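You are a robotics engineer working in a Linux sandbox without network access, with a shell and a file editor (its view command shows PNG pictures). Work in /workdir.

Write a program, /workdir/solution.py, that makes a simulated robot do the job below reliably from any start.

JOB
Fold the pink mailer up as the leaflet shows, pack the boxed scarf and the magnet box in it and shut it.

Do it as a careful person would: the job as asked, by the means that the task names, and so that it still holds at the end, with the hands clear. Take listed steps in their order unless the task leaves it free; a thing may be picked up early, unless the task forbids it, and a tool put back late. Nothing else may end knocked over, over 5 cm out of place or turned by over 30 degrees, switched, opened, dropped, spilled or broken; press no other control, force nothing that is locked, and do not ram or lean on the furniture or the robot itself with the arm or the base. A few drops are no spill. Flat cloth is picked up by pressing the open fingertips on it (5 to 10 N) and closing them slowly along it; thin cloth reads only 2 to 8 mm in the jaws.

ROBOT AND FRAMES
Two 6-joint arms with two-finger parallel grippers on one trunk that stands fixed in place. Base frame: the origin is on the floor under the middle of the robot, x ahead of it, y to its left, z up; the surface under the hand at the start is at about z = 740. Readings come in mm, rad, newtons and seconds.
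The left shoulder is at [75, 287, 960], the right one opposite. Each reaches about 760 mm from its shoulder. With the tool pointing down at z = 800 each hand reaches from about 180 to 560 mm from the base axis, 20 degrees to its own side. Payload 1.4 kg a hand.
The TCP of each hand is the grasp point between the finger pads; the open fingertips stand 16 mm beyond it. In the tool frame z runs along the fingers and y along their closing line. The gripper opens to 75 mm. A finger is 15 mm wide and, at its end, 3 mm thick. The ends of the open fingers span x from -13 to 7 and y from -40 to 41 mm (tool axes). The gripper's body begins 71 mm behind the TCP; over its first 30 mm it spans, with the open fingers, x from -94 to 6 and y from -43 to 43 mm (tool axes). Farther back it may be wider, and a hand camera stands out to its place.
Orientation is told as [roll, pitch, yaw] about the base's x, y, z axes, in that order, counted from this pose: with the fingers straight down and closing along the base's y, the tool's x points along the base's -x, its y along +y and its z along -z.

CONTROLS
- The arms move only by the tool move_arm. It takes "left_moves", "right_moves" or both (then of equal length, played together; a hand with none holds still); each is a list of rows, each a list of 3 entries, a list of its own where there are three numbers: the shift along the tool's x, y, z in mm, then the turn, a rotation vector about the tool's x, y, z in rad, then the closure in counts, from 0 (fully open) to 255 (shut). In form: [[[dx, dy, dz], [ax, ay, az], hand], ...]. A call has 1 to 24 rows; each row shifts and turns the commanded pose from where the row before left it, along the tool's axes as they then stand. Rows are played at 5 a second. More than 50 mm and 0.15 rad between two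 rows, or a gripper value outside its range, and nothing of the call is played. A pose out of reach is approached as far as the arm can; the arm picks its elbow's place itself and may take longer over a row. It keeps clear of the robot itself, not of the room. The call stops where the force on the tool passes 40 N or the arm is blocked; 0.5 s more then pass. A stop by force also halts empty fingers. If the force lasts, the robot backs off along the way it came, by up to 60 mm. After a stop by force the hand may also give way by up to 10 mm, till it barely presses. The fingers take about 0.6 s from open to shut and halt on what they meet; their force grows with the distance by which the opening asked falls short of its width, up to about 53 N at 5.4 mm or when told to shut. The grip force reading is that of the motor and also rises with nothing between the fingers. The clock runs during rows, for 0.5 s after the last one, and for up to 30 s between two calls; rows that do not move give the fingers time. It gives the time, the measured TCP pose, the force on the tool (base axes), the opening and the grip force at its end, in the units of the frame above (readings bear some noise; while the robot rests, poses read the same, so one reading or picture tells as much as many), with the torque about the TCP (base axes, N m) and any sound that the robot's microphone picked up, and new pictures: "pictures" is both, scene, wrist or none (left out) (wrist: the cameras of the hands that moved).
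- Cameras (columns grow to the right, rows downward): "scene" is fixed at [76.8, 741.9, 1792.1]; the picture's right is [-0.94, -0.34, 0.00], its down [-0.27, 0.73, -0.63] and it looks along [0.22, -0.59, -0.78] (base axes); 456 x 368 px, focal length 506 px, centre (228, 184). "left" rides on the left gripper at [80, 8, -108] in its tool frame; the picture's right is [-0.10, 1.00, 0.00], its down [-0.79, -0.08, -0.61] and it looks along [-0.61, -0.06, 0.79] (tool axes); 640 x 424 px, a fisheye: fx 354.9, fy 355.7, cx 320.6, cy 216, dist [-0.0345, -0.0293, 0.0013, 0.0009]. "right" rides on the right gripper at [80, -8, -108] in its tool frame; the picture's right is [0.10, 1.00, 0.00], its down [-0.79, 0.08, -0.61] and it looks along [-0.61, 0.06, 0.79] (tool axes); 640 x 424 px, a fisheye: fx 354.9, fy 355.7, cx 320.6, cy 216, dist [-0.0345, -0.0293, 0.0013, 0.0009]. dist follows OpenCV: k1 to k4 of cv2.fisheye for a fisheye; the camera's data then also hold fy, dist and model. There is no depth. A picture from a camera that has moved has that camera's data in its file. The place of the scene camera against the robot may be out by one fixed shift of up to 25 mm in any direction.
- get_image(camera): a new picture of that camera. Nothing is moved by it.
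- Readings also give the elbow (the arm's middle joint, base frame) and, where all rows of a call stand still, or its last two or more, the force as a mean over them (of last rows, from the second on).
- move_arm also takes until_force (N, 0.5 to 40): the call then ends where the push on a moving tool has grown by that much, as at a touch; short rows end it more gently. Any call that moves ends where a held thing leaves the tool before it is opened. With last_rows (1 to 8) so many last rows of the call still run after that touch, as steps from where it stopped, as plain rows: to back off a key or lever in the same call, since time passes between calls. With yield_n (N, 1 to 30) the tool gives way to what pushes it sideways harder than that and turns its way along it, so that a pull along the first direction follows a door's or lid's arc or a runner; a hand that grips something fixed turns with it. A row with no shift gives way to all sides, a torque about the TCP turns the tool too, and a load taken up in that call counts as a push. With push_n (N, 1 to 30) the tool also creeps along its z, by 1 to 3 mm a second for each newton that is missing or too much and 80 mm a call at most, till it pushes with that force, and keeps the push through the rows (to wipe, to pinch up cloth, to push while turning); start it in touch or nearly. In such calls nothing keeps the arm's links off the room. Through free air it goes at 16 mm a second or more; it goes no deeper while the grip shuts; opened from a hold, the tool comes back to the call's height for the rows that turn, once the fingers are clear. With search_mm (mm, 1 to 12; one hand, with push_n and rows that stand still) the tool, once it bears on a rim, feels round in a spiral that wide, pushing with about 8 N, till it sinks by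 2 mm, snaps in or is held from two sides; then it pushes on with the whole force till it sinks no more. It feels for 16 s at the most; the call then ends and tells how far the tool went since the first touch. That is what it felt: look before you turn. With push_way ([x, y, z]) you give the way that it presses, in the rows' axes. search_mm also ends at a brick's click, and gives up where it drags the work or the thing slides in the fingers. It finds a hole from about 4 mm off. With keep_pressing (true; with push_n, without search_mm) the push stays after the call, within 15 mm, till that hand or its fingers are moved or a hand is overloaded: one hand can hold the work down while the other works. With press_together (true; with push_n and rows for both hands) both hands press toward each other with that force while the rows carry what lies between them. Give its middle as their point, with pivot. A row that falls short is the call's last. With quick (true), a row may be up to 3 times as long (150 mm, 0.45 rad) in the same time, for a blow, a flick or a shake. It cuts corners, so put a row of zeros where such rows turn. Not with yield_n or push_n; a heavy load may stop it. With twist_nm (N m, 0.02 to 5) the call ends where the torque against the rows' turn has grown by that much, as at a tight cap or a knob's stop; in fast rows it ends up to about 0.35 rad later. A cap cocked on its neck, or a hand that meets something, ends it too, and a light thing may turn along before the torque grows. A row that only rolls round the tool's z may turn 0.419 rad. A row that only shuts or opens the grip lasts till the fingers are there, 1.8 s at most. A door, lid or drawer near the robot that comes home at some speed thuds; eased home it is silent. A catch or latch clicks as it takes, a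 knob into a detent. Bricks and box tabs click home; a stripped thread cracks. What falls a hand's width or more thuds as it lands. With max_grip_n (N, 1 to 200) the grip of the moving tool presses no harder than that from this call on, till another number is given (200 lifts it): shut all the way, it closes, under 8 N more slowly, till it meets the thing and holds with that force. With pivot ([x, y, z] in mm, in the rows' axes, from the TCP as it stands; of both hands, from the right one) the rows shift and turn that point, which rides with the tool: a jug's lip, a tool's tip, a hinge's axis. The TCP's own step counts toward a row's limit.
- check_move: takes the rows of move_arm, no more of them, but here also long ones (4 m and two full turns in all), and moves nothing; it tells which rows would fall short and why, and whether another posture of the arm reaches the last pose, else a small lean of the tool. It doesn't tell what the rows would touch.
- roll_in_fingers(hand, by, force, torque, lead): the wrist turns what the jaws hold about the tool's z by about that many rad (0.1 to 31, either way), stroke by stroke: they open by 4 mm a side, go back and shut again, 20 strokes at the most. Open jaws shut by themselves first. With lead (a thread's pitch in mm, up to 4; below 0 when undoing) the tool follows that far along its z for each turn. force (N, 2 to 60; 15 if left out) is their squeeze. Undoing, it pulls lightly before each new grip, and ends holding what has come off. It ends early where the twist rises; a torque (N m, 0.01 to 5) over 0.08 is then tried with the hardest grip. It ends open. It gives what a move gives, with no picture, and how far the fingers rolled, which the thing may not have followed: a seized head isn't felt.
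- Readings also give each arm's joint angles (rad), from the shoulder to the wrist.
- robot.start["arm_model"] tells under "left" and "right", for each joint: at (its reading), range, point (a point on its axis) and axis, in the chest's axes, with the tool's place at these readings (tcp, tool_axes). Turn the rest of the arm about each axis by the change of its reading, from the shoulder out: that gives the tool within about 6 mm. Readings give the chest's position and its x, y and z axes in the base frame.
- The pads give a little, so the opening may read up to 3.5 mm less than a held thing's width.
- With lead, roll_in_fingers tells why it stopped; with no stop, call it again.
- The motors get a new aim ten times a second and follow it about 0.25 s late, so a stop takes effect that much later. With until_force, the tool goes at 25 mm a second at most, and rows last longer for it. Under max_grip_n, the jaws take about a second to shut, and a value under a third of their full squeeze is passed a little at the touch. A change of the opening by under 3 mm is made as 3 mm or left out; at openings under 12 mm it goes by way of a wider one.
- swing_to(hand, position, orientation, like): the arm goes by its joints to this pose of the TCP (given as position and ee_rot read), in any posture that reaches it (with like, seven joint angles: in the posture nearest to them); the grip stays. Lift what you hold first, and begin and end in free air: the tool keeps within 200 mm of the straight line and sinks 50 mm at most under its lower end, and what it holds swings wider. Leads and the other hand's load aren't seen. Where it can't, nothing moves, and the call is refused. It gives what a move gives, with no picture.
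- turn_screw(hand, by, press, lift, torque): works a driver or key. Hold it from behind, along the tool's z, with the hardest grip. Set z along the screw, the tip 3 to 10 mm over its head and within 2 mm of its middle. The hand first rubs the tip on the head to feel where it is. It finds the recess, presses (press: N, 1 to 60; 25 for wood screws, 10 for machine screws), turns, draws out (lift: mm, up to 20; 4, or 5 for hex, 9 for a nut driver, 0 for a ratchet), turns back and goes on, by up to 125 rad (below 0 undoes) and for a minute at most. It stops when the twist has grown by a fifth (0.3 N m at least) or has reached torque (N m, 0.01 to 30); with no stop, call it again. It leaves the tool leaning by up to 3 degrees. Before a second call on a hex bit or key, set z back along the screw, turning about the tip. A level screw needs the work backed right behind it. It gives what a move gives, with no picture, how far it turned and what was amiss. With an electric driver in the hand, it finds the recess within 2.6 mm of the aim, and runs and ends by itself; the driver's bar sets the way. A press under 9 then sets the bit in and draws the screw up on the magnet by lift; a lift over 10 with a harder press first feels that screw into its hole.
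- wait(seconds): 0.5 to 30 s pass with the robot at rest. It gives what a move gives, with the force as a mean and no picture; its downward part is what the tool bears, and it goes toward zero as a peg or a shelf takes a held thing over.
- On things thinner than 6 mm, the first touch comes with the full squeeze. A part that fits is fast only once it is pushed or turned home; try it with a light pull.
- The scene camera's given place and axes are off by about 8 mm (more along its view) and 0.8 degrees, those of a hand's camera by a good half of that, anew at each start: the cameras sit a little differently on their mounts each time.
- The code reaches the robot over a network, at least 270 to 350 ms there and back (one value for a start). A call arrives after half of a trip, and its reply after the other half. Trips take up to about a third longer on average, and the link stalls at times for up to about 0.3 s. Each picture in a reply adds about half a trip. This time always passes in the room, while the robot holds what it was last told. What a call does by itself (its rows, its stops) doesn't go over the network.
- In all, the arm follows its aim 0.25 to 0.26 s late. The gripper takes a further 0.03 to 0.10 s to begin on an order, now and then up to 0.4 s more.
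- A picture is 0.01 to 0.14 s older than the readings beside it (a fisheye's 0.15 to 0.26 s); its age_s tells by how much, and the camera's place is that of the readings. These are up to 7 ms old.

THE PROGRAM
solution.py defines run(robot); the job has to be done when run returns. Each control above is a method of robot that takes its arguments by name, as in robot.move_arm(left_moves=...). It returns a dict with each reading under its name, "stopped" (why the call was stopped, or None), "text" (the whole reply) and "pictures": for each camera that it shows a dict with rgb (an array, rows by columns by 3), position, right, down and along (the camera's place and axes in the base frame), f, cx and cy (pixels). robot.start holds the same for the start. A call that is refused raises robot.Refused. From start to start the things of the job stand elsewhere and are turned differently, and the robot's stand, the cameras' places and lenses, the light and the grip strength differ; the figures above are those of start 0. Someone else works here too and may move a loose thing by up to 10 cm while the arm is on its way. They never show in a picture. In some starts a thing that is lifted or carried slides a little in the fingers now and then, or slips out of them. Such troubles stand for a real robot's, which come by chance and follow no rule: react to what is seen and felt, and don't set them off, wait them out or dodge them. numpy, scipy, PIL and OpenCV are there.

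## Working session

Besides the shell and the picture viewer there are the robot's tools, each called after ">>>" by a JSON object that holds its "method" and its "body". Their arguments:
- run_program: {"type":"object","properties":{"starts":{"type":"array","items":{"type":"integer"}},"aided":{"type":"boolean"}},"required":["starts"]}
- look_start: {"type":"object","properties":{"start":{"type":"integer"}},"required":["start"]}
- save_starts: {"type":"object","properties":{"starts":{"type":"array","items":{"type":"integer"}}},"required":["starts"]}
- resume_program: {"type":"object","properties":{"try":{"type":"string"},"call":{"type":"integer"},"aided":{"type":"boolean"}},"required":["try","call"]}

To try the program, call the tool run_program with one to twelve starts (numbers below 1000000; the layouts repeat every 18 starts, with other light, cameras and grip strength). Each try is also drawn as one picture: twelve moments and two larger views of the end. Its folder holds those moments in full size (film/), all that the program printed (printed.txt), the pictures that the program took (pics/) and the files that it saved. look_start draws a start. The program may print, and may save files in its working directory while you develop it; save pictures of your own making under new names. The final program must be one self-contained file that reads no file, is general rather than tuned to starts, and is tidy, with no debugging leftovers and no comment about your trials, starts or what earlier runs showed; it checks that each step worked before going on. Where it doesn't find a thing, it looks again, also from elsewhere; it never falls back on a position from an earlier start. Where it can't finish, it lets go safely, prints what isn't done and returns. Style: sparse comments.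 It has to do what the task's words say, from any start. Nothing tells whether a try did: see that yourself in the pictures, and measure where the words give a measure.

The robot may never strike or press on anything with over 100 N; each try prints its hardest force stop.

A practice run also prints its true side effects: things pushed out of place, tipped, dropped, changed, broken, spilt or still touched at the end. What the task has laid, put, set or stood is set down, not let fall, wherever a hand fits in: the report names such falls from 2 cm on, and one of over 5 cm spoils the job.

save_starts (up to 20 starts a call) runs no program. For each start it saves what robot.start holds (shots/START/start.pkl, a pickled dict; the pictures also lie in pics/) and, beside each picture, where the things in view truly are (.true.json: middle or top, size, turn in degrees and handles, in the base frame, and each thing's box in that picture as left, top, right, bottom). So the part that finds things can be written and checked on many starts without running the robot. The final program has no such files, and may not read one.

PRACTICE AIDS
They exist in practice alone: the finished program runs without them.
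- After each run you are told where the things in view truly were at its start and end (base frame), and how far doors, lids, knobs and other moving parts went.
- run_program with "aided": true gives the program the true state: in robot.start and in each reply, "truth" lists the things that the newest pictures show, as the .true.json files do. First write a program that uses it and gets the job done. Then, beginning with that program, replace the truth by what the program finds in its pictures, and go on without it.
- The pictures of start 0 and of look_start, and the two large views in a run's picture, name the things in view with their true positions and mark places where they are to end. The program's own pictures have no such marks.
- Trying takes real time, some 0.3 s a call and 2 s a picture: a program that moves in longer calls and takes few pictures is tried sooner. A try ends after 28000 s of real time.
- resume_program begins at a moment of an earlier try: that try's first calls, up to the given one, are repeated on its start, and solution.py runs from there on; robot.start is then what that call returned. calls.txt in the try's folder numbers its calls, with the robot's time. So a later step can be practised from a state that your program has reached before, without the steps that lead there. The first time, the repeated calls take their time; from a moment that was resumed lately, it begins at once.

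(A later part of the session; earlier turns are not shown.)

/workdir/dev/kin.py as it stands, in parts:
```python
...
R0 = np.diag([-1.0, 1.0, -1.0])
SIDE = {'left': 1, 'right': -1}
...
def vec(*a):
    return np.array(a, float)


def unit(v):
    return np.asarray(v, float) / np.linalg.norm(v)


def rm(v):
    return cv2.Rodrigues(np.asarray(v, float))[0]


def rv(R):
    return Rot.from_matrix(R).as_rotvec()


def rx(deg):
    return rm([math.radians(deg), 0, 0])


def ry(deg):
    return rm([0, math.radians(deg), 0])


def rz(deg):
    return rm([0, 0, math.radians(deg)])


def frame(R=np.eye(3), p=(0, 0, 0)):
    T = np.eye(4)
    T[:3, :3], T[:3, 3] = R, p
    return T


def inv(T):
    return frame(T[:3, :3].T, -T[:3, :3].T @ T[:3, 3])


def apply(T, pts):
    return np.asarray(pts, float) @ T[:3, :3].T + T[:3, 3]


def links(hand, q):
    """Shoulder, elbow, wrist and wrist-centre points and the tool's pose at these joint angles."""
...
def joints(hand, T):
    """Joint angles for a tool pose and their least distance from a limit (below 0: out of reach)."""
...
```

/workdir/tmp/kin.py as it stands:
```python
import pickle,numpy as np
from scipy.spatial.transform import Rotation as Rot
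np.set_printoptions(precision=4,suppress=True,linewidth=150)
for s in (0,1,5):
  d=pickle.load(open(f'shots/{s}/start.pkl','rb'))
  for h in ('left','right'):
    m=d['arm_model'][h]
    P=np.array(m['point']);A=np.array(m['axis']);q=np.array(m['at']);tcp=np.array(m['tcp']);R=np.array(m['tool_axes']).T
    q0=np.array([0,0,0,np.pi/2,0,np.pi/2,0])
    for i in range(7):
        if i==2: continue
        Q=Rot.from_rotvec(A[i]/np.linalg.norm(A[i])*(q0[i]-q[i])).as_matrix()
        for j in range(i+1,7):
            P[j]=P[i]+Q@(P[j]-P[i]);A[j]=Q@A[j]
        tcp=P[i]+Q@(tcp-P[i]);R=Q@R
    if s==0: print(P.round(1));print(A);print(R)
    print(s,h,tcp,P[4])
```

```bash
cd /workdir; cat > dev/base1.py <<'EOF'
import pickle
np.set_printoptions(precision=1,suppress=True,linewidth=150)
def tool(p, z, x):
    z=unit(z); x=unit(np.asarray(x,float)-np.dot(x,z)*z)
    return frame(np.c_[x,np.cross(z,x),z],p)
DOWN=vec(0,0,-1)
class Bot:
    def __init__(s, robot):
        s.r=robot; s.last=robot.start; s.log=[]
        s.cmd={h:s.meas(h) for h in SIDE}
        s.g={h:int(round(255*(1-robot.start[h+'_opening']/75))) for h in SIDE}
    def meas(s,h):
        return frame(Rot.from_euler('xyz',s.last[h+'_ee_rot']).as_matrix()@R0,s.last[h+'_position'])
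    def play(s, paths, pictures='none', grips=None, quiet=False, **kw):
        N=max(len(p) for p in paths.values())
        rows={}
        for h,p in paths.items():
            p=list(p)+[p[-1]]*(N-len(p)); rows[h]=[]; c=s.cmd[h]
            for i,T in enumerate(p):
                if joints(h,T)[1]<0: print('UNREACH',h,T[:3,3],joints(h,T)); s.save(); raise SystemExit
                d=inv(c)@T; c=T
                g=grips[h][i] if grips and h in grips else s.g[h]
                rows[h].append([d[:3,3].tolist(),rv(d[:3,:3]).tolist(),int(g)])
            s.cmd[h]=c; s.g[h]=g
        for i in range(0,N,24):
            s.last=s.r.move_arm(**{h+'_moves':r[i:i+24] for h,r in rows.items()},pictures=pictures if i+24>=N else 'none',**kw)
            s.log.append((dict(s.cmd),s.last))
            if 'out of reach' in s.last['text']: print([l for l in s.last['text'].split('\n') if 'out of reach' in l])
            if s.last['stopped']: print('STOP',s.last['stopped']); break
        if not quiet:
          for h in paths:
            M=s.meas(h)
            print(len(s.log),h,'t',s.last['clock'],'p',M[:3,3],'err',M[:3,3]-s.cmd[h][:3,3],np.degrees(rv(M[:3,:3]@s.cmd[h][:3,:3].T)),'F',s.last[h+'_contact_force'],'o',s.last[h+'_opening'])
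        return s.last
    def line(s,A,B,step=30,ang=0.12,n=1):
        w=rv(A[:3,:3].T@B[:3,:3]); d=B[:3,3]-A[:3,3]
        N=max(n,math.ceil(np.linalg.norm(d)/step),math.ceil(np.linalg.norm(w)/ang))
        return [frame(A[:3,:3]@rm(w*k/N),A[:3,3]+d*k/N) for k in range(1,N+1)]
    def jline(s,h,A,B):
        qa,qb=joints(h,A)[0],joints(h,B)[0]
        for N in range(1,100):
            P=[A]+[links(h,qa+(qb-qa)*k/N)[-1] for k in range(1,N+1)]
            if all(np.linalg.norm(a[:3,3]-b[:3,3])<35 and np.linalg.norm(rv(a[:3,:3].T@b[:3,:3]))<0.13 for a,b in zip(P,P[1:])): return P[1:]
    def go(s,left=None,right=None,step=30,n=1,g=None,**kw):
        paths={}
        for h,T in (('left',left),('right',right)):
            if T is None: continue
            if g is not None: s.g[h]=g
            paths[h]=s.line(s.cmd[h],T,step,n=n)
            if min(joints(h,t)[1] for t in paths[h])<0: paths[h]=s.jline(h,s.cmd[h],T)
        return s.play(paths,**kw)
    def pic(s,c):
        r=s.r.get_image(camera=c); s.log.append((dict(s.cmd),{**s.last,**r})); return r
    def save(s): pickle.dump(s.log,open('log.pkl','wb'))
CAM={h:frame(np.c_[unit([-.1*s,1,0]),np.cross(unit([-.61,-.06*s,.79]),unit([-.1*s,1,0])),unit([-.61,-.06*s,.79])],[80,8*s,-108]) for h,s in SIDE.items()}
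def view(h,target,frm,dist,up):
    z=-unit(frm); x=unit(np.cross(up,z)*-1); 
    C=frame(np.c_[x,np.cross(z,x),z],np.array(target)-z*dist)
    T=C@inv(CAM[h]); u,_,vt=np.linalg.svd(T[:3,:3]); T[:3,:3]=u@vt
    return T
EOF
cat > dev/e2.py <<'EOF'
def plan():
    out=[]
    c=vec(381,-30,741)
    out.append(('right',tool([300,-380,950],DOWN,[-1,0,0])))
    for p,z,x in (([400,0,900],[0,0,-1],[-1,0,0]),([520,20,900],[.3,-.1,-1],[-1,0,0]),([380,110,830],[0,0,-1],[-1,0,0]),([300,100,830],[0,0,-1],[-1,0,0]),
                  ([500,60,830],[0,0,-1],[-1,0,0]),([600,20,830],[.45,-.3,-1],[-1,0,0]),([400,-20,960],[0,-.55,-1],[0,-1,0]),([400,40,860],[0,-.55,-1],[0,-1,0]),
                  ([520,-20,860],[0.1,-.55,-1],[0,-1,0]),([300,-20,860],[0,-.55,-1],[0,-1,0])):
        out.append(('left',tool(p,z,x)))
    return out
def run(robot):
    b=Bot(robot)
    print(robot.check_move(left_moves=[[[0,0,10],[0,0,0],0]]))
    for h,T in plan():
        if joints(h,T)[1]>0: b.go(**{h:T},pictures='wrist')
        else: print('skip')
    b.go(left=tool([330,130,900],[0.1,-1,-.35],[0,0,-1]),pictures='wrist')
    for x,g in (([-1,0,0],0),([-1,0,0],255),([0,1,0],255),([0,1,0],0),([0,-1,0],0),([0,-1,0],255)):
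        b.go(right=tool([340,-60,900],DOWN,x),g=g,n=6,pictures='wrist')
        b.pic('left')
    b.save()
EOF
cat dev/kin.py dev/base1.py dev/e2.py > solution.py; python3 -c "
from solution import *
for h,T in plan(): print(joints(h,T))
print(joints('left',tool([330,130,900],[0.1,-1,-.35],[0,0,-1])))
for x in ([-1,0,0],[0,1,0],[0,-1,0]): print(joints('right',tool([340,-60,900],DOWN,x)))
"
```

```text
(array([-0.3,  0.1,  1.8,  1.2,  1.6, -0.3]), np.float64(0.334665075112335))
(array([0.7, 1. , 0.7, 1.4, 1.6, 0.7]), 0.0712845247915817)
(array([0.5, 1.2, 0.2, 1.4, 1.6, 0.5]), -0.08295218519131595)
(array([0.5, 0.6, 1.6, 0.9, 1.6, 0.5]), np.float64(0.6143970623631289))
(array([0.6, 0.4, 1.9, 0.8, 1.6, 0.6]), np.float64(0.7437168026279444))
(array([0.5, 1.4, 0.2, 1.5, 1.6, 0.5]), -0.23801288639458903)
(array([0.4, 1.4, 0.2, 1. , 1.5, 0.5]), -0.10662098937585825)
(array([0.5, 0.4, 1.6, 0.9, 1.1, 2.2]), np.float64(-0.10603438490304384))
(array([0.4, 0.5, 1.9, 0.5, 1.1, 2. ]), np.float64(0.04531818333134252))
(array([0.4, 0.9, 1.2, 0.7, 1.2, 2. ]), np.float64(0.025683540486084677))
(array([0.7, 0.3, 2.2, 0.3, 1.2, 2.3]), np.float64(-0.2753599861546756))
(array([ 0.1,  0. ,  2.5,  0.1,  0.4, -1. ]), np.float64(0.3579578923478005))
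(array([0.6, 0.5, 1.5, 1.1, 1.6, 0.6]), np.float64(0.3904177283201875))
(array([0.6, 0.3, 1.8, 1. , 1.6, 2.2]), np.float64(-0.12252229118410485))
(array([ 0.8,  0.5,  1.5,  1.1,  1.6, -0.8]), np.float64(0.39973585698603076))
```

```bash
cd /workdir; cat > dev/e2.py <<'EOF'
def rad(h,p,tilt,side,roll):
    s=SIDE[h]; az=math.degrees(math.atan2(p[1]-300*s,p[0]-60))
    return frame(rz(az)@ry(-tilt)@rx(side)@rz(roll)@R0,p)
def plan():
    out=[]
    out.append(('right',tool([300,-380,950],DOWN,[-1,0,0])))
    for p,t,sd,r in (([400,0,900],5,0,30),([520,20,900],25,0,30),([380,110,830],0,0,30),([300,100,830],0,0,30),
                  ([500,60,830],20,0,30),([600,20,830],38,0,30),([400,-20,960],15,-25,100),([400,40,860],10,-25,100),
                  ([520,0,860],25,-25,100),([300,-20,860],10,-20,100),([400,-30,900],15,25,-90),([500,-30,900],30,25,-90)):
        out.append(('left',rad('left',p,t,sd,r)))
    return out
def run(robot):
    b=Bot(robot)
    print(robot.check_move(left_moves=[[[0,0,10],[0,0,0],0]]))
    for h,T in plan():
        if joints(h,T)[1]>0: b.go(**{h:T},pictures='wrist')
        else: print('skip')
    b.go(left=tool([330,130,900],[0.1,-1,-.35],[0,0,-1]),pictures='wrist')
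    for x,g in (([-1,0,0],0),([-1,0,0],255),([-.3,1,0],255),([-.3,1,0],0),([0,-1,0],0),([0,-1,0],255)):
        b.go(right=tool([340,-60,900],DOWN,x),g=g,n=6,pictures='wrist')
        b.pic('left')
    b.save()
EOF
cat dev/kin.py dev/base1.py dev/e2.py > solution.py; python3 -c "
from solution import *
for h,T in plan(): print(joints(h,T))
"
```

```text
(array([-0.3,  0.1,  1.8,  1.2,  1.6, -0.3]), np.float64(0.334665075112335))
(array([0.7, 0.9, 0.9, 1.3, 1.6, 0.5]), 0.21431808230688376)
(array([0.5, 0.9, 0.9, 0.9, 1.6, 0.5]), 0.23699101482177867)
(array([0.5, 0.6, 1.6, 0.9, 1.6, 0.5]), np.float64(0.6137914882834004))
(array([0.6, 0.4, 1.9, 0.8, 1.6, 0.5]), np.float64(0.7371957855692803))
(array([0.5, 0.8, 1.3, 0.7, 1.6, 0.5]), 0.5925305550904789)
(array([0.4, 1. , 1. , 0.4, 1.5, 0.5]), 0.2993320849131703)
(array([0.5, 0.6, 1.2, 1.1, 1.1, 1.5]), np.float64(0.39508554883843794))
(array([0.4, 0.7, 1.6, 0.8, 1.1, 1.4]), np.float64(0.6109074991354211))
(array([0.4, 0.9, 1.2, 0.7, 1.1, 1.5]), 0.4523699206384811)
(array([0.7, 0.5, 1.8, 0.8, 1.2, 1.5]), np.float64(0.5892242534301873))
(array([ 1. ,  0.7,  1.3,  1. ,  2.1, -1.3]), np.float64(0.5680214454329868))
(array([ 0.9,  0.9,  1.2,  0.7,  2.1, -1.3]), 0.452877859512019)
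```

>>> {"method": "run_program", "body": {"starts": [2]}}

```text
start 2: the program ran to its end; ended at 61 s after 28 calls; force stops 0; side effects: none; picture: runs/003_start2/film.png
truly, at the start (base frame, mm): pink mailer middle [381.0, -30.0, 741.0], turned -90.0 degrees; boxed scarf middle [441.0, 331.0, 749.0], turned -101.0 degrees; pink mailer inside top [385.0, -30.0, 743.0], turned -90.0 degrees; magnet box middle [411.0, -353.0, 748.0], turned -110.0 degrees; pink mailer right front ear middle [298.0, -139.0, 741.0], turned to -0.0 degrees (shut 90.0, open 0.0); pink mailer left front ear middle [298.0, 79.0, 741.0], turned to -0.0 degrees (shut 90.0, open 0.0); pink mailer left wall top middle [381.0, 123.0, 741.0], turned to 0.0 degrees (shut 90.0, open 0.0); pink mailer left inner wall middle [381.0, 156.0, 741.0], turned to 0.0 degrees (shut 90.0, open 0.0); pink mailer left outer wall middle [381.0, 89.0, 741.0], turned to -0.0 degrees (shut 90.0, open 0.0); pink mailer right outer wall middle [381.0, -149.0, 741.0], turned to -0.0 degrees (shut 90.0, open 0.0); pink mailer right wall top middle [381.0, -183.0, 741.0], turned to 0.0 degrees (shut 90.0, open 0.0); pink mailer right inner wall middle [381.0, -216.0, 741.0], turned to 0.0 degrees (shut 90.0, open 0.0); pink mailer front wall middle [297.0, -30.0, 741.0], turned to 0.0 degrees (shut 90.0, open 0.0); pink mailer left back ear middle [464.0, 79.0, 741.0], turned to 0.0 degrees (shut 90.0, open 0.0); pink mailer right back ear middle [464.0, -139.0, 741.0], turned to 0.0 degrees (shut 90.0, open 0.0); pink mailer back wall middle [466.0, -30.0, 741.0], turned to -0.0 degrees (shut 90.0, open 0.0)
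truly, at the end (base frame, mm): pink mailer middle [381.0, -30.0, 741.0], turned -90.0 degrees; boxed scarf middle [441.0, 331.0, 749.0], turned -101.0 degrees; pink mailer inside top [385.0, -30.0, 743.0], turned -90.0 degrees; magnet box middle [411.0, -353.0, 748.0], turned -110.0 degrees; pink mailer left wall top middle [381.0, 123.0, 741.0], turned to 0.0 degrees (shut 90.0, open 0.0); pink mailer left inner wall middle [381.0, 156.0, 741.0], turned to 0.0 degrees (shut 90.0, open 0.0); pink mailer left front ear middle [298.0, 79.0, 741.0], turned to -0.0 degrees (shut 90.0, open 0.0); pink mailer left outer wall middle [381.0, 89.0, 741.0], turned to -0.0 degrees (shut 90.0, open 0.0); pink mailer front wall middle [297.0, -30.0, 741.0], turned to 0.0 degrees (shut 90.0, open 0.0); pink mailer right front ear middle [298.0, -139.0, 741.0], turned to -0.0 degrees (shut 90.0, open 0.0); pink mailer right outer wall middle [381.0, -149.0, 741.0], turned to -0.0 degrees (shut 90.0, open 0.0); pink mailer right wall top middle [381.0, -183.0, 741.0], turned to 0.0 degrees (shut 90.0, open 0.0); pink mailer back wall middle [466.0, -30.0, 741.0], turned to -0.0 degrees (shut 90.0, open 0.0); pink mailer left back ear middle [464.0, 79.0, 741.0], turned to 0.0 degrees (shut 90.0, open 0.0); pink mailer right back ear middle [464.0, -139.0, 741.0], turned to 0.0 degrees (shut 90.0, open 0.0); pink mailer right inner wall middle [381.0, -216.0, 741.0], turned to 0.0 degrees (shut 90.0, open 0.0)
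truly, parts that move: pink mailer right front ear turns from 90 (shut) to 0 (open) degrees: -0 at the start, -0 to -0 on the way, -0 at the end; pink mailer left front ear turns from 90 (shut) to 0 (open) degrees: -0 at the start, -0 to -0 on the way, -0 at the end; pink mailer left wall top turns from 90 (shut) to 0 (open) degrees: 0 at the start, 0 to 0 on the way, 0 at the end; pink mailer left inner wall turns from 90 (shut) to 0 (open) degrees: 0 at the start, 0 to 0 on the way, 0 at the end; pink mailer left outer wall turns from 90 (shut) to 0 (open) degrees: -0 at the start, -0 to -0 on the way, -0 at the end; pink mailer right outer wall turns from 90 (shut) to 0 (open) degrees: -0 at the start, -0 to -0 on the way, -0 at the end; pink mailer right wall top turns from 90 (shut) to 0 (open) degrees: 0 at the start, 0 to 0 on the way, 0 at the end; pink mailer right inner wall turns from 90 (shut) to 0 (open) degrees: 0 at the start, 0 to 0 on the way, 0 at the end
{'stopped': None, 'text': 'every row is in reach', 'every row is in reach': '', 'pictures': {}}
1 right t 2.7 p [ 295.7 -377.5  951.5] err [-4.3  2.5  1.5] [-0.1  1.  -1. ] F [-4.6, 1.8, -1.8] o 75.1
2 left t 5.0 p [398.9   0.7 901.3] err [-1.1  0.7  1.3] [-0.1 -0.1  0.8] F [-6.0, 5.2, -1.4] o 75.1
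3 left t 7.0 p [516.2  24.8 900.9] err [-3.8  4.8  0.9] [1.  0.7 0.1] F [1.5, 0.5, 2.2] o 75.1
4 left t 9.5 p [380.8 108.  830. ] err [ 0.8 -2.   0. ] [-0.5  0.3  0.4] F [3.4, -2.4, -1.6] o 75.1
5 left t 11.0 p [297.  100.5 829.2] err [-3.   0.5 -0.8] [0.3 1.1 0.5] F [3.6, -3.0, -1.0] o 75.1
6 left t 13.4 p [499.1  62.4 831. ] err [-0.9  2.4  1. ] [ 0.5 -0.2 -0.3] F [-5.7, 2.2, 0.8] o 75.1
7 left t 15.2 p [596.5  22.8 830.5] err [-3.5  2.8  0.5] [ 1.   0.6 -0.1] F [-8.6, 3.2, 1.8] o 75.1
8 left t 18.5 p [403.8 -18.  956.6] err [ 3.8  2.  -3.4] [ 0.9 -1.4 -0.9] F [7.5, -3.4, 0.8] o 75.1
9 left t 20.3 p [397.3  37.6 864.6] err [-2.7 -2.4  4.6] [-0.1  1.   0.2] F [-0.8, -0.8, 2.5] o 75.1
10 left t 22.2 p [517.2   3.  858.9] err [-2.8  3.  -1.1] [ 0.9 -0.2 -0.3] F [-7.7, 1.7, 0.8] o 75.1
11 left t 24.8 p [299.6 -23.4 859. ] err [-0.4 -3.4 -1. ] [-0.9  0.2 -0.1] F [4.2, -2.3, -1.6] o 75.1
13 left t 31.7 p [398.2 -30.6 898.1] err [-1.8 -0.6 -1.9] [-1.6  0.3  1.2] F [-2.4, 8.0, -0.3] o 75.1
14 left t 33.5 p [496.6 -28.4 898.5] err [-3.4  1.6 -1.5] [-0.   1.1  0. ] F [-5.2, 6.4, 0.2] o 75.1
15 left t 37.3 p [331.1 132.5 895.2] err [ 1.1  2.5 -4.8] [2.1 0.1 1. ] F [4.8, 0.8, -1.8] o 75.1
16 right t 40.5 p [341.5 -58.3 901.2] err [1.5 1.7 1.2] [ 0.9 -0.4  0.9] F [-4.5, -2.8, -1.5] o 75.1
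18 right t 43.7 p [339.9 -58.5 900.8] err [-0.1  1.5  0.8] [ 0.4 -0.2  0.4] F [-4.8, -4.4, -0.6] o 0.0
20 right t 47.4 p [335.2 -62.5 899.1] err [-4.8 -2.5 -0.9] [-0.2  0.8  1.7] F [5.2, 3.3, 0.1] o 0.0
22 right t 50.9 p [336.8 -61.6 898.9] err [-3.2 -1.6 -1.1] [-0.1  0.6  0.7] F [-0.7, -0.6, 0.3] o 74.9
24 right t 57.1 p [336.4 -61.4 899. ] err [-3.6 -1.4 -1. ] [-0.2  0.6 -1.8] F [5.7, 3.9, 0.9] o 74.9
26 right t 60.2 p [338.1 -61.4 898.7] err [-1.9 -1.4 -1.3] [-0.1  0.5 -0.4] F [1.0, 1.8, -1.1] o 0.0
```

```bash
cd /workdir; ls runs/*/ -d; ls runs/003*/pics | grep png | tr '\n' ' '
```

```text
runs/002_start0/
runs/003_start2/
000_left.png 000_right.png 000_scene.png 002_right.png 003_left.png 005_left.png 006_left.png 007_left.png 009_left.png 010_left.png 011_left.png 013_left.png 014_left.png 015_left.png 019_left.png 020_left.png 021_left.png 023_right.png 024_left.png 025_right.png 027_left.png 028_right.png 029_left.png 030_right.png 032_left.png 033_right.png 035_left.png 036_right.png 037_left.png 
```

```bash
cd /workdir; cat > dev/sheet.py <<'EOF'
import sys,cv2,numpy as np,glob,os
def sheet(files,out,cols=3,w=533):
    ims=[]
    for f in files:
        im=cv2.imread(f) if isinstance(f,str) else f
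        im=cv2.resize(im,(w,int(w*424/640)) if im.shape[1]==640 else (int(w*424/640*im.shape[1]/im.shape[0]),int(w*424/640)),interpolation=cv2.INTER_AREA)
        im=np.pad(im,((0,0),(0,max(0,w-im.shape[1])),(0,0)))[:,:w]
        if isinstance(f,str): cv2.putText(im,os.path.basename(f)[:-4],(4,14),0,.5,(0,255,255),1)
        ims.append(im)
    while len(ims)%cols: ims.append(ims[0]*0)
    cv2.imwrite(out,np.vstack([np.hstack(ims[i:i+cols]) for i in range(0,len(ims),cols)]))
if __name__=='__main__':
    sheet(sys.argv[3:],'tmp/a.png',int(sys.argv[1]),int(sys.argv[2]))
EOF
cd runs/003_start2/pics; python3 - <<'EOF'
import sys; sys.path.insert(0,'/workdir/dev')
from sheet import *
sheet([f'{i:03d}_left.png' for i in (3,5,6,7,9,10,11,13,14,15,19,20)],'/workdir/tmp/a.png',3,500)
sheet([f'{i:03d}_left.png' for i in (24,27,29,32,35,37)],'/workdir/tmp/b.png',2,640)
EOF
```

```text
(no output)
```

View /workdir/tmp/a.png

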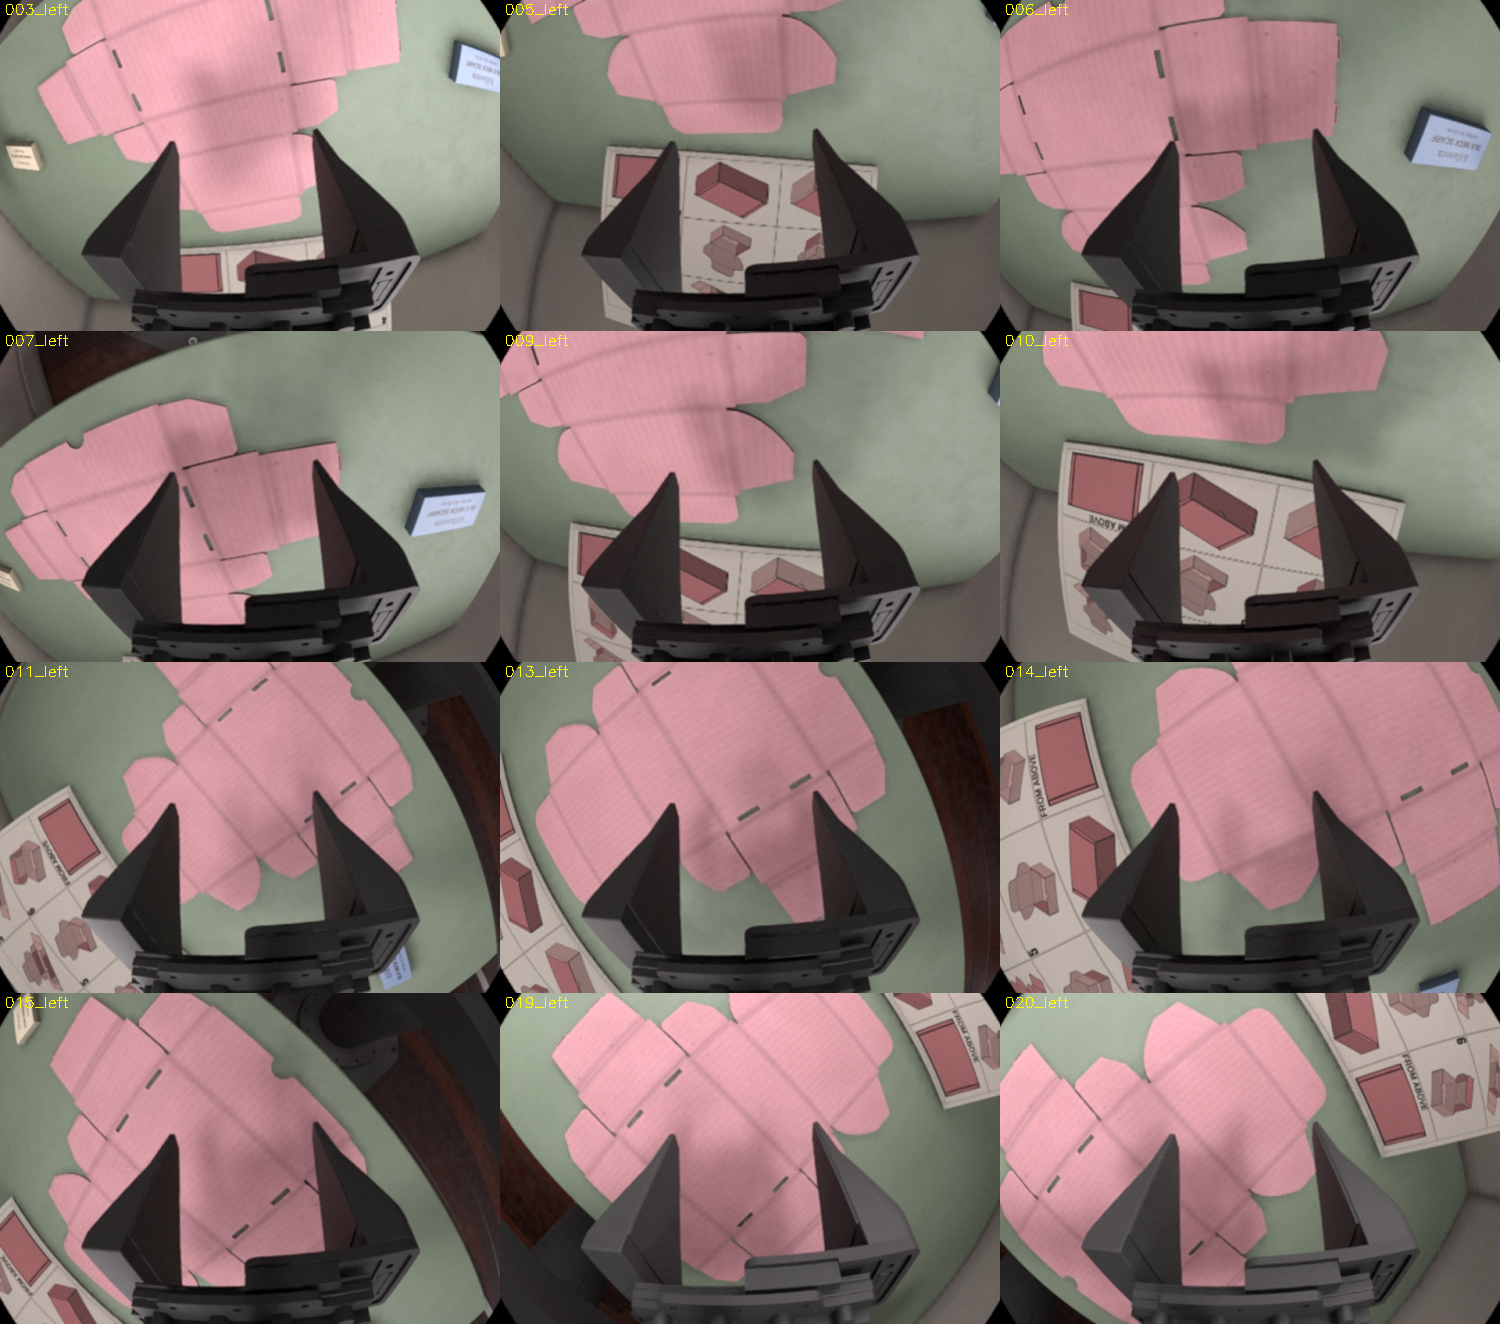

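View /workdir/tmp/b.png

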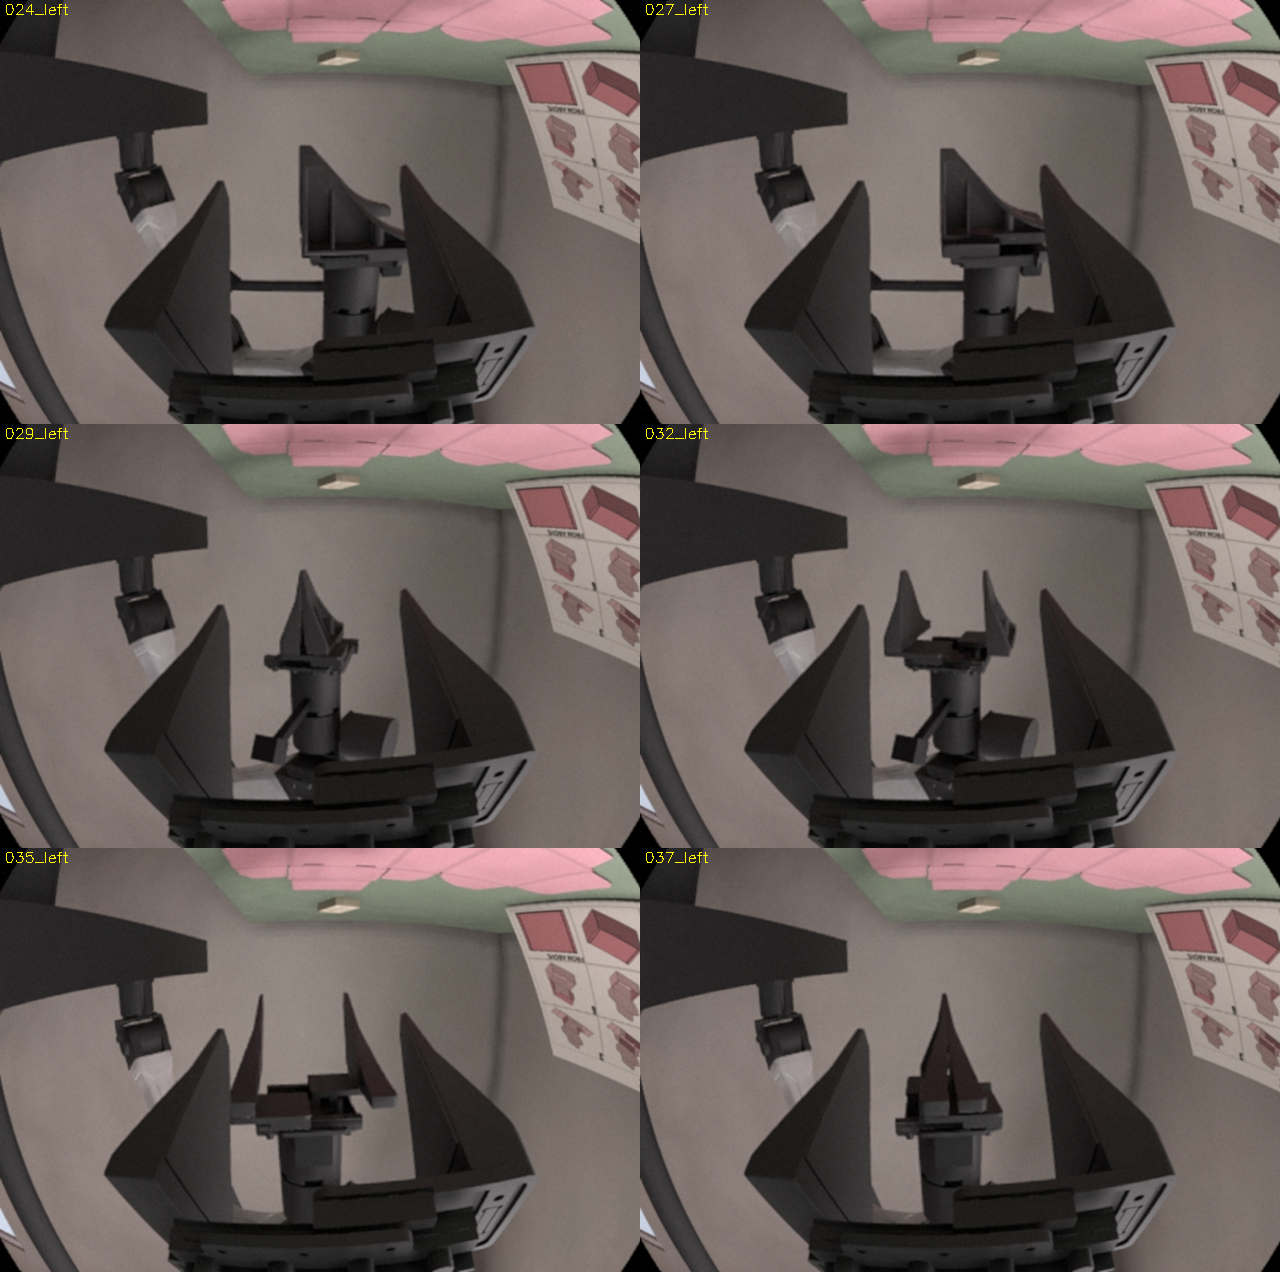

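```bash
cd /workdir; cat > dev/cam.py <<'EOF'


class View:
    """A picture with its lens and its place as the robot reads it."""

    def __init__(self, pic):
        self.rgb = np.asarray(pic['rgb'])
        self.f = vec(pic['f'], pic.get('fy', pic['f']))
        self.c = vec(pic['cx'], pic['cy'])
        self.dist = pic.get('dist') if pic.get('model') == 'fisheye' else None
        u, _, vt = np.linalg.svd(np.c_[pic['right'], pic['down'], pic['along']])
        self.pose = frame(u @ vt, pic['position'])

    def bend(self, t):
        k, u = self.dist, t * t
        return t * (1 + u * (k[0] + u * (k[1] + u * (k[2] + u * k[3]))))

    def project(self, p):
        if self.dist is None:
            return p[..., :2] / np.maximum(p[..., 2:], 1) * self.f + self.c
        r = np.hypot(p[..., 0], p[..., 1]) + 1e-9
        t = np.minimum(np.arctan2(r, p[..., 2]), 1.45)
        return p[..., :2] * (self.bend(t) / r)[..., None] * self.f + self.c

    def rays(self, px):
        m = (np.asarray(px, float) - self.c) / self.f
        if self.dist is None:
            d = np.concatenate([m, np.ones_like(m[..., :1])], -1)
            return d / np.linalg.norm(d, axis=-1, keepdims=True)
        r = np.hypot(m[..., 0], m[..., 1]) + 1e-9
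        grid = np.linspace(0, 1.45, 600)
        t = np.interp(r, self.bend(grid), grid)
        return np.concatenate([m * (np.sin(t) / r)[..., None], np.cos(t)[..., None]], -1)
EOF
cat > tmp/t.py <<'EOF'
exec(open('dev/kin.py').read()+open('dev/cam.py').read()+open('dev/base1.py').read())
L=pickle.load(open('runs/003_start2/log.pkl','rb'))
# gripper views, rectified on planes of the right tool
outs=[]
for i,(c,r) in enumerate(L):
    if i>=16 and 'left' in r['pictures']:
        v=View(r['pictures']['left'])
        T=frame(Rot.from_euler('xyz',r['right_ee_rot']).as_matrix()@R0,r['right_position'])
        print(i,apply(inv(T),v.pose[:3,3]))
        im=v.rgb[130:400,220:450]
        outs.append(cv2.resize((255*(im/255.)**.5).astype('uint8'),None,fx=2.2,fy=2.2,interpolation=cv2.INTER_CUBIC)[::-1,::-1,::-1])
cv2.imwrite('tmp/a.png',np.vstack([np.hstack(outs[:3]),np.hstack(outs[3:6])]))
for h in SIDE:
    r=[r for c,r in L if h in r['pictures']][1]
    T=frame(Rot.from_euler('xyz',r[h+'_ee_rot']).as_matrix()@R0,r[h+'_position'])
    with np.printoptions(precision=4): print(inv(T)@View(r['pictures'][h]).pose)
for s in range(6):
    r=pickle.load(open(f'shots/{s}/start.pkl','rb'))
    for h in SIDE:
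        T=frame(Rot.from_euler('xyz',r[h+'_ee_rot']).as_matrix()@R0,r[h+'_position'])
        C=inv(T)@View(r['pictures'][h]).pose
        with np.printoptions(precision=3): print(s,h,C[:3,3],C[:3,2],C[:3,0],r['pictures'][h]['cx'],r['pictures'][h]['dist'])
EOF
python3 tmp/t.py
```

```text
16 [ 13.5 316.7  47.1]
18 [ 14.6 317.2  44. ]
20 [308.7  90.7  38.8]
22 [309.8  83.2  39.7]
24 [-319.9   23.1   39.1]
26 [-320.2   16.8   39.3]
[[  -0.0974   -0.7867   -0.6097   80.9109]
 [   0.9952   -0.0777   -0.0587    7.7726]
 [  -0.0012   -0.6125    0.7905 -106.4691]
 [   0.        0.        0.        1.    ]]
[[   0.0962   -0.787    -0.6094   80.3069]
 [   0.9954    0.0755    0.0596   -7.5789]
 [  -0.0009   -0.6123    0.7906 -107.8999]
 [   0.        0.        0.        1.    ]]
0 left [  79.288    8.319 -106.789] [-0.609 -0.059  0.791] [-0.098  0.995 -0.   ] 320.6 [-0.035 -0.029  0.001  0.001]
0 right [  79.455   -7.688 -108.333] [-0.608  0.06   0.792] [0.098 0.995 0.   ] 320.6 [-0.035 -0.029  0.001  0.001]
1 left [  80.338    7.972 -106.947] [-0.608 -0.058  0.791] [-0.097  0.995 -0.001] 320.6 [-0.035 -0.029  0.001  0.001]
1 right [  79.988   -7.452 -107.805] [-0.609  0.06   0.791] [ 0.098  0.995 -0.   ] 320.6 [-0.035 -0.029  0.001  0.001]
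2 left [  80.814    7.595 -106.808] [-0.609 -0.059  0.791] [-0.097  0.995 -0.001] 320.6 [-0.035 -0.029  0.001  0.001]
2 right [  80.142   -7.505 -107.774] [-0.609  0.06   0.791] [ 0.098  0.995 -0.   ] 320.6 [-0.035 -0.029  0.001  0.001]
3 left [  80.559    7.169 -106.492] [-0.609 -0.059  0.791] [-0.096  0.995 -0.001] 320.6 [-0.035 -0.029  0.001  0.001]
3 right [  79.98    -8.067 -108.17 ] [-0.608  0.06   0.792] [ 0.099  0.995 -0.   ] 320.6 [-0.035 -0.029  0.001  0.001]
4 left [  78.62     8.071 -106.208] [-0.61  -0.061  0.79 ] [-0.1    0.995 -0.   ] 320.6 [-0.035 -0.029  0.001  0.001]
4 right [  79.354   -8.063 -108.237] [-0.61   0.058  0.79 ] [0.095 0.995 0.   ] 320.6 [-0.035 -0.029  0.001  0.001]
5 left [  79.244    8.217 -106.908] [-0.608 -0.061  0.792] [-0.099  0.995  0.001] 320.6 [-0.035 -0.029  0.001  0.001]
5 right [  79.524   -7.915 -107.92 ] [-0.607  0.058  0.792] [0.096 0.995 0.   ] 320.6 [-0.035 -0.029  0.001  0.001]
```

View /workdir/tmp/a.png

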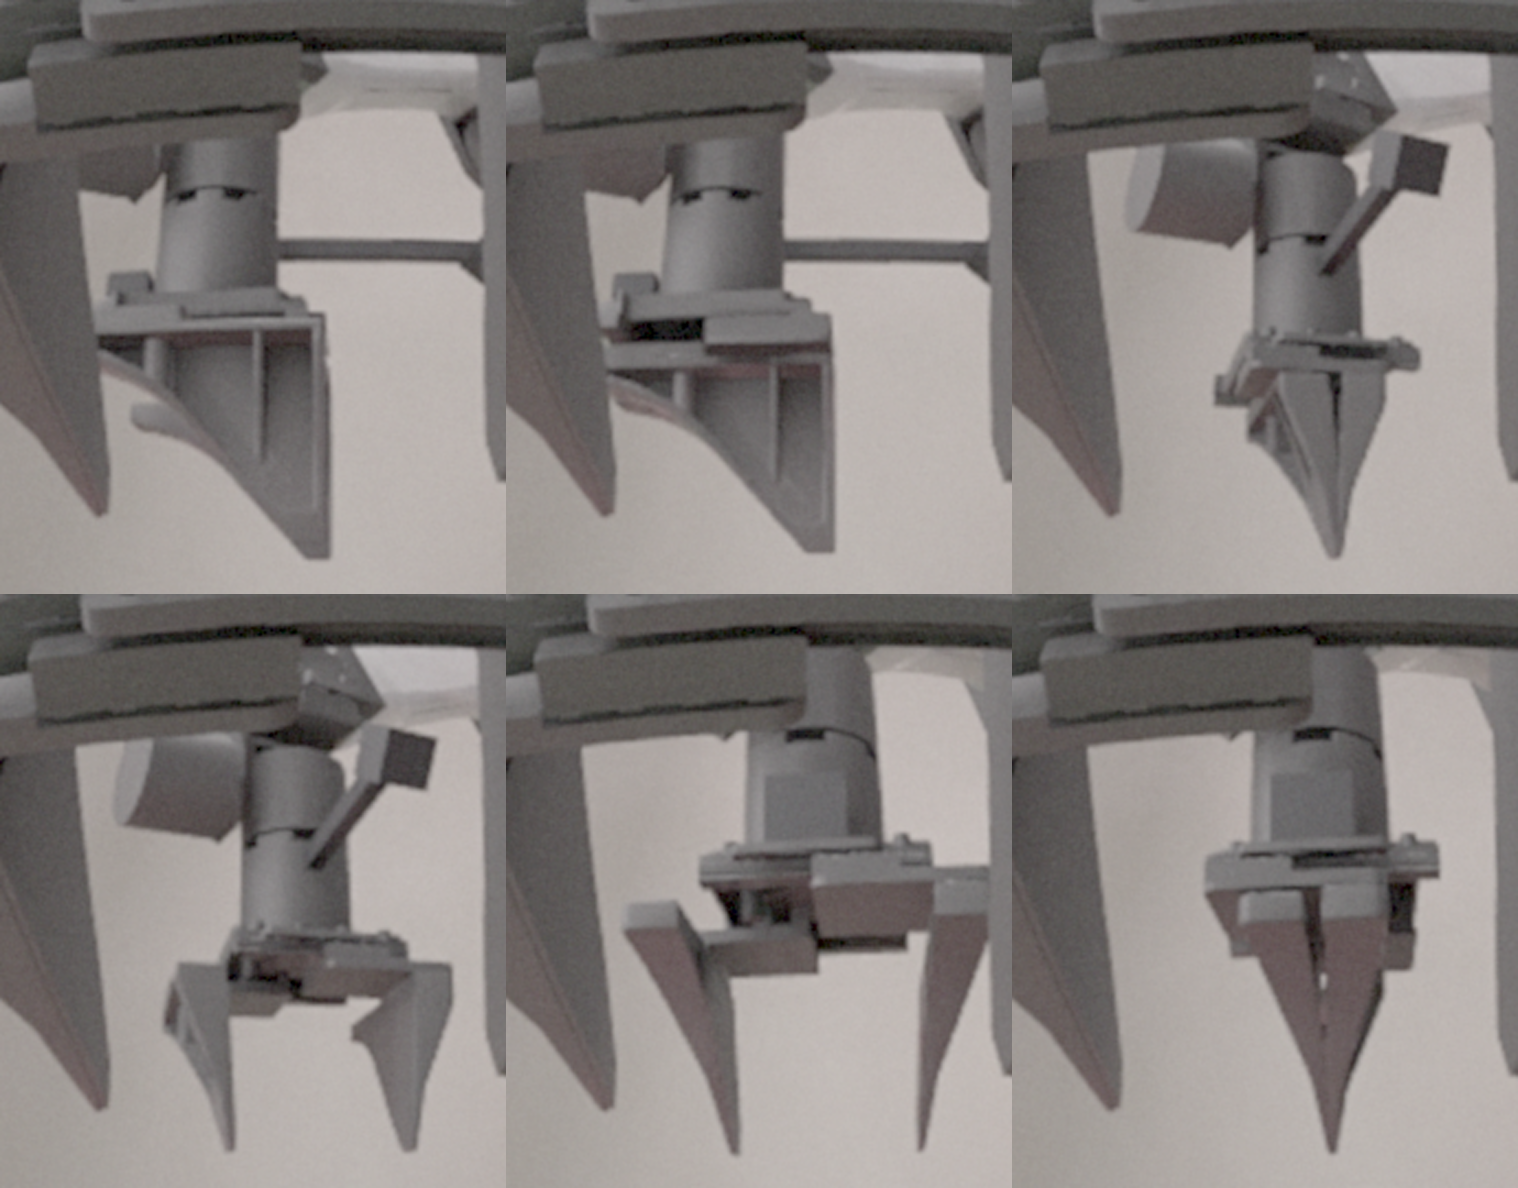

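```bash
cd /workdir; cat > dev/hdr.py <<'EOF'
import os
_d='/workdir/dev/'
exec(open(_d+'kin.py').read()+open(_d+'cam.py').read()+open(_d+'base1.py').read())
def tcp(r,h): return frame(Rot.from_euler('xyz',r[h+'_ee_rot']).as_matrix()@R0,r[h+'_position'])
def rect(v,T,xr,yr,z,s):
    X,Y=np.meshgrid(np.arange(xr[1],xr[0],-1/s),np.arange(yr[1],yr[0],-1/s),indexing='ij')
    px=v.project(apply(inv(T),np.stack([X,Y,X*0+z],-1))).astype('float32')
    return cv2.remap(v.rgb,px[...,0],px[...,1],cv2.INTER_CUBIC)
EOF
cat > tmp/t.py <<'EOF'
exec(open('dev/hdr.py').read())
L=pickle.load(open('runs/003_start2/log.pkl','rb'))
M=frame(p=[381,-30,740])
outs=[]
for i in (1,3,7,8,10,12):
    r=L[i][1]; v=View(r['pictures']['left'])
    im=rect(v,inv(M)@v.pose,(-140,300),(-240,240),3,1).copy()
    def ln(a,b): cv2.line(im,(int(240-a[1]),int(300-a[0])),(int(240-b[1]),int(300-b[0])),(0,0,255),1)
    for x in (-114,-54,54,115,220): ln((x,-85),(x,85))
    for y in (-149,-88,88,149): ln((-54,y),(54,y))
    outs.append(im[...,::-1])
cv2.imwrite('tmp/a.png',np.vstack([np.hstack(outs[:3]),np.hstack(outs[3:6])]))
EOF
python3 tmp/t.py
```

```text
(no output)
```

View /workdir/tmp/a.png

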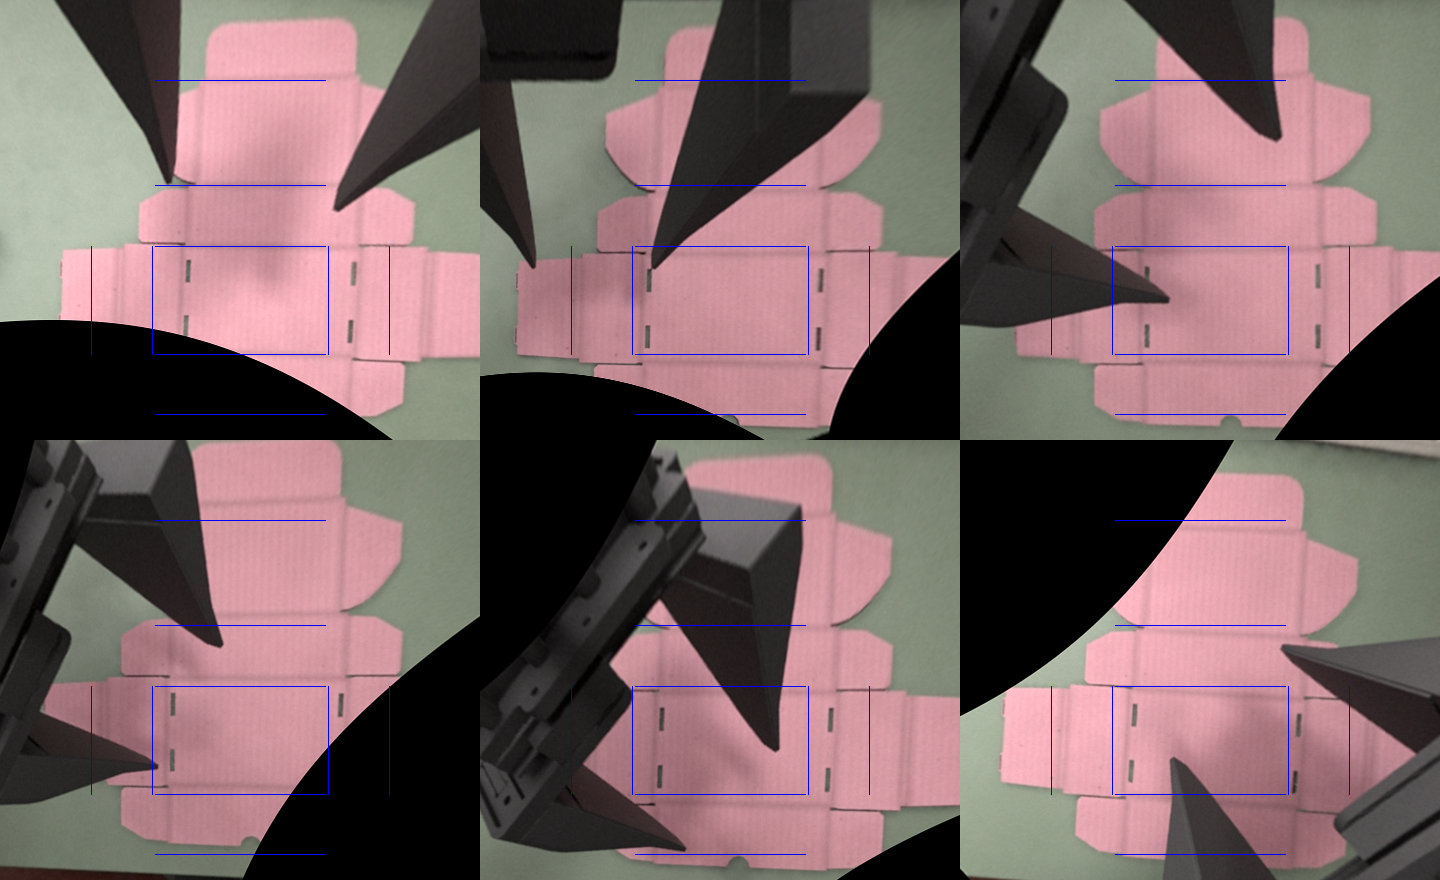

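```bash
cd /workdir; python3 - <<'EOF'
import cv2,numpy as np
a=cv2.imread('runs/003_start2/pics/006_left.png')[0:260,170:470]
b=cv2.imread('runs/003_start2/pics/009_left.png')[0:260,120:420]
cv2.imwrite('tmp/a.png',cv2.resize(np.hstack([a,b]),None,fx=2.6,fy=2.6,interpolation=cv2.INTER_CUBIC))
EOF
```

```text
(no output)
```

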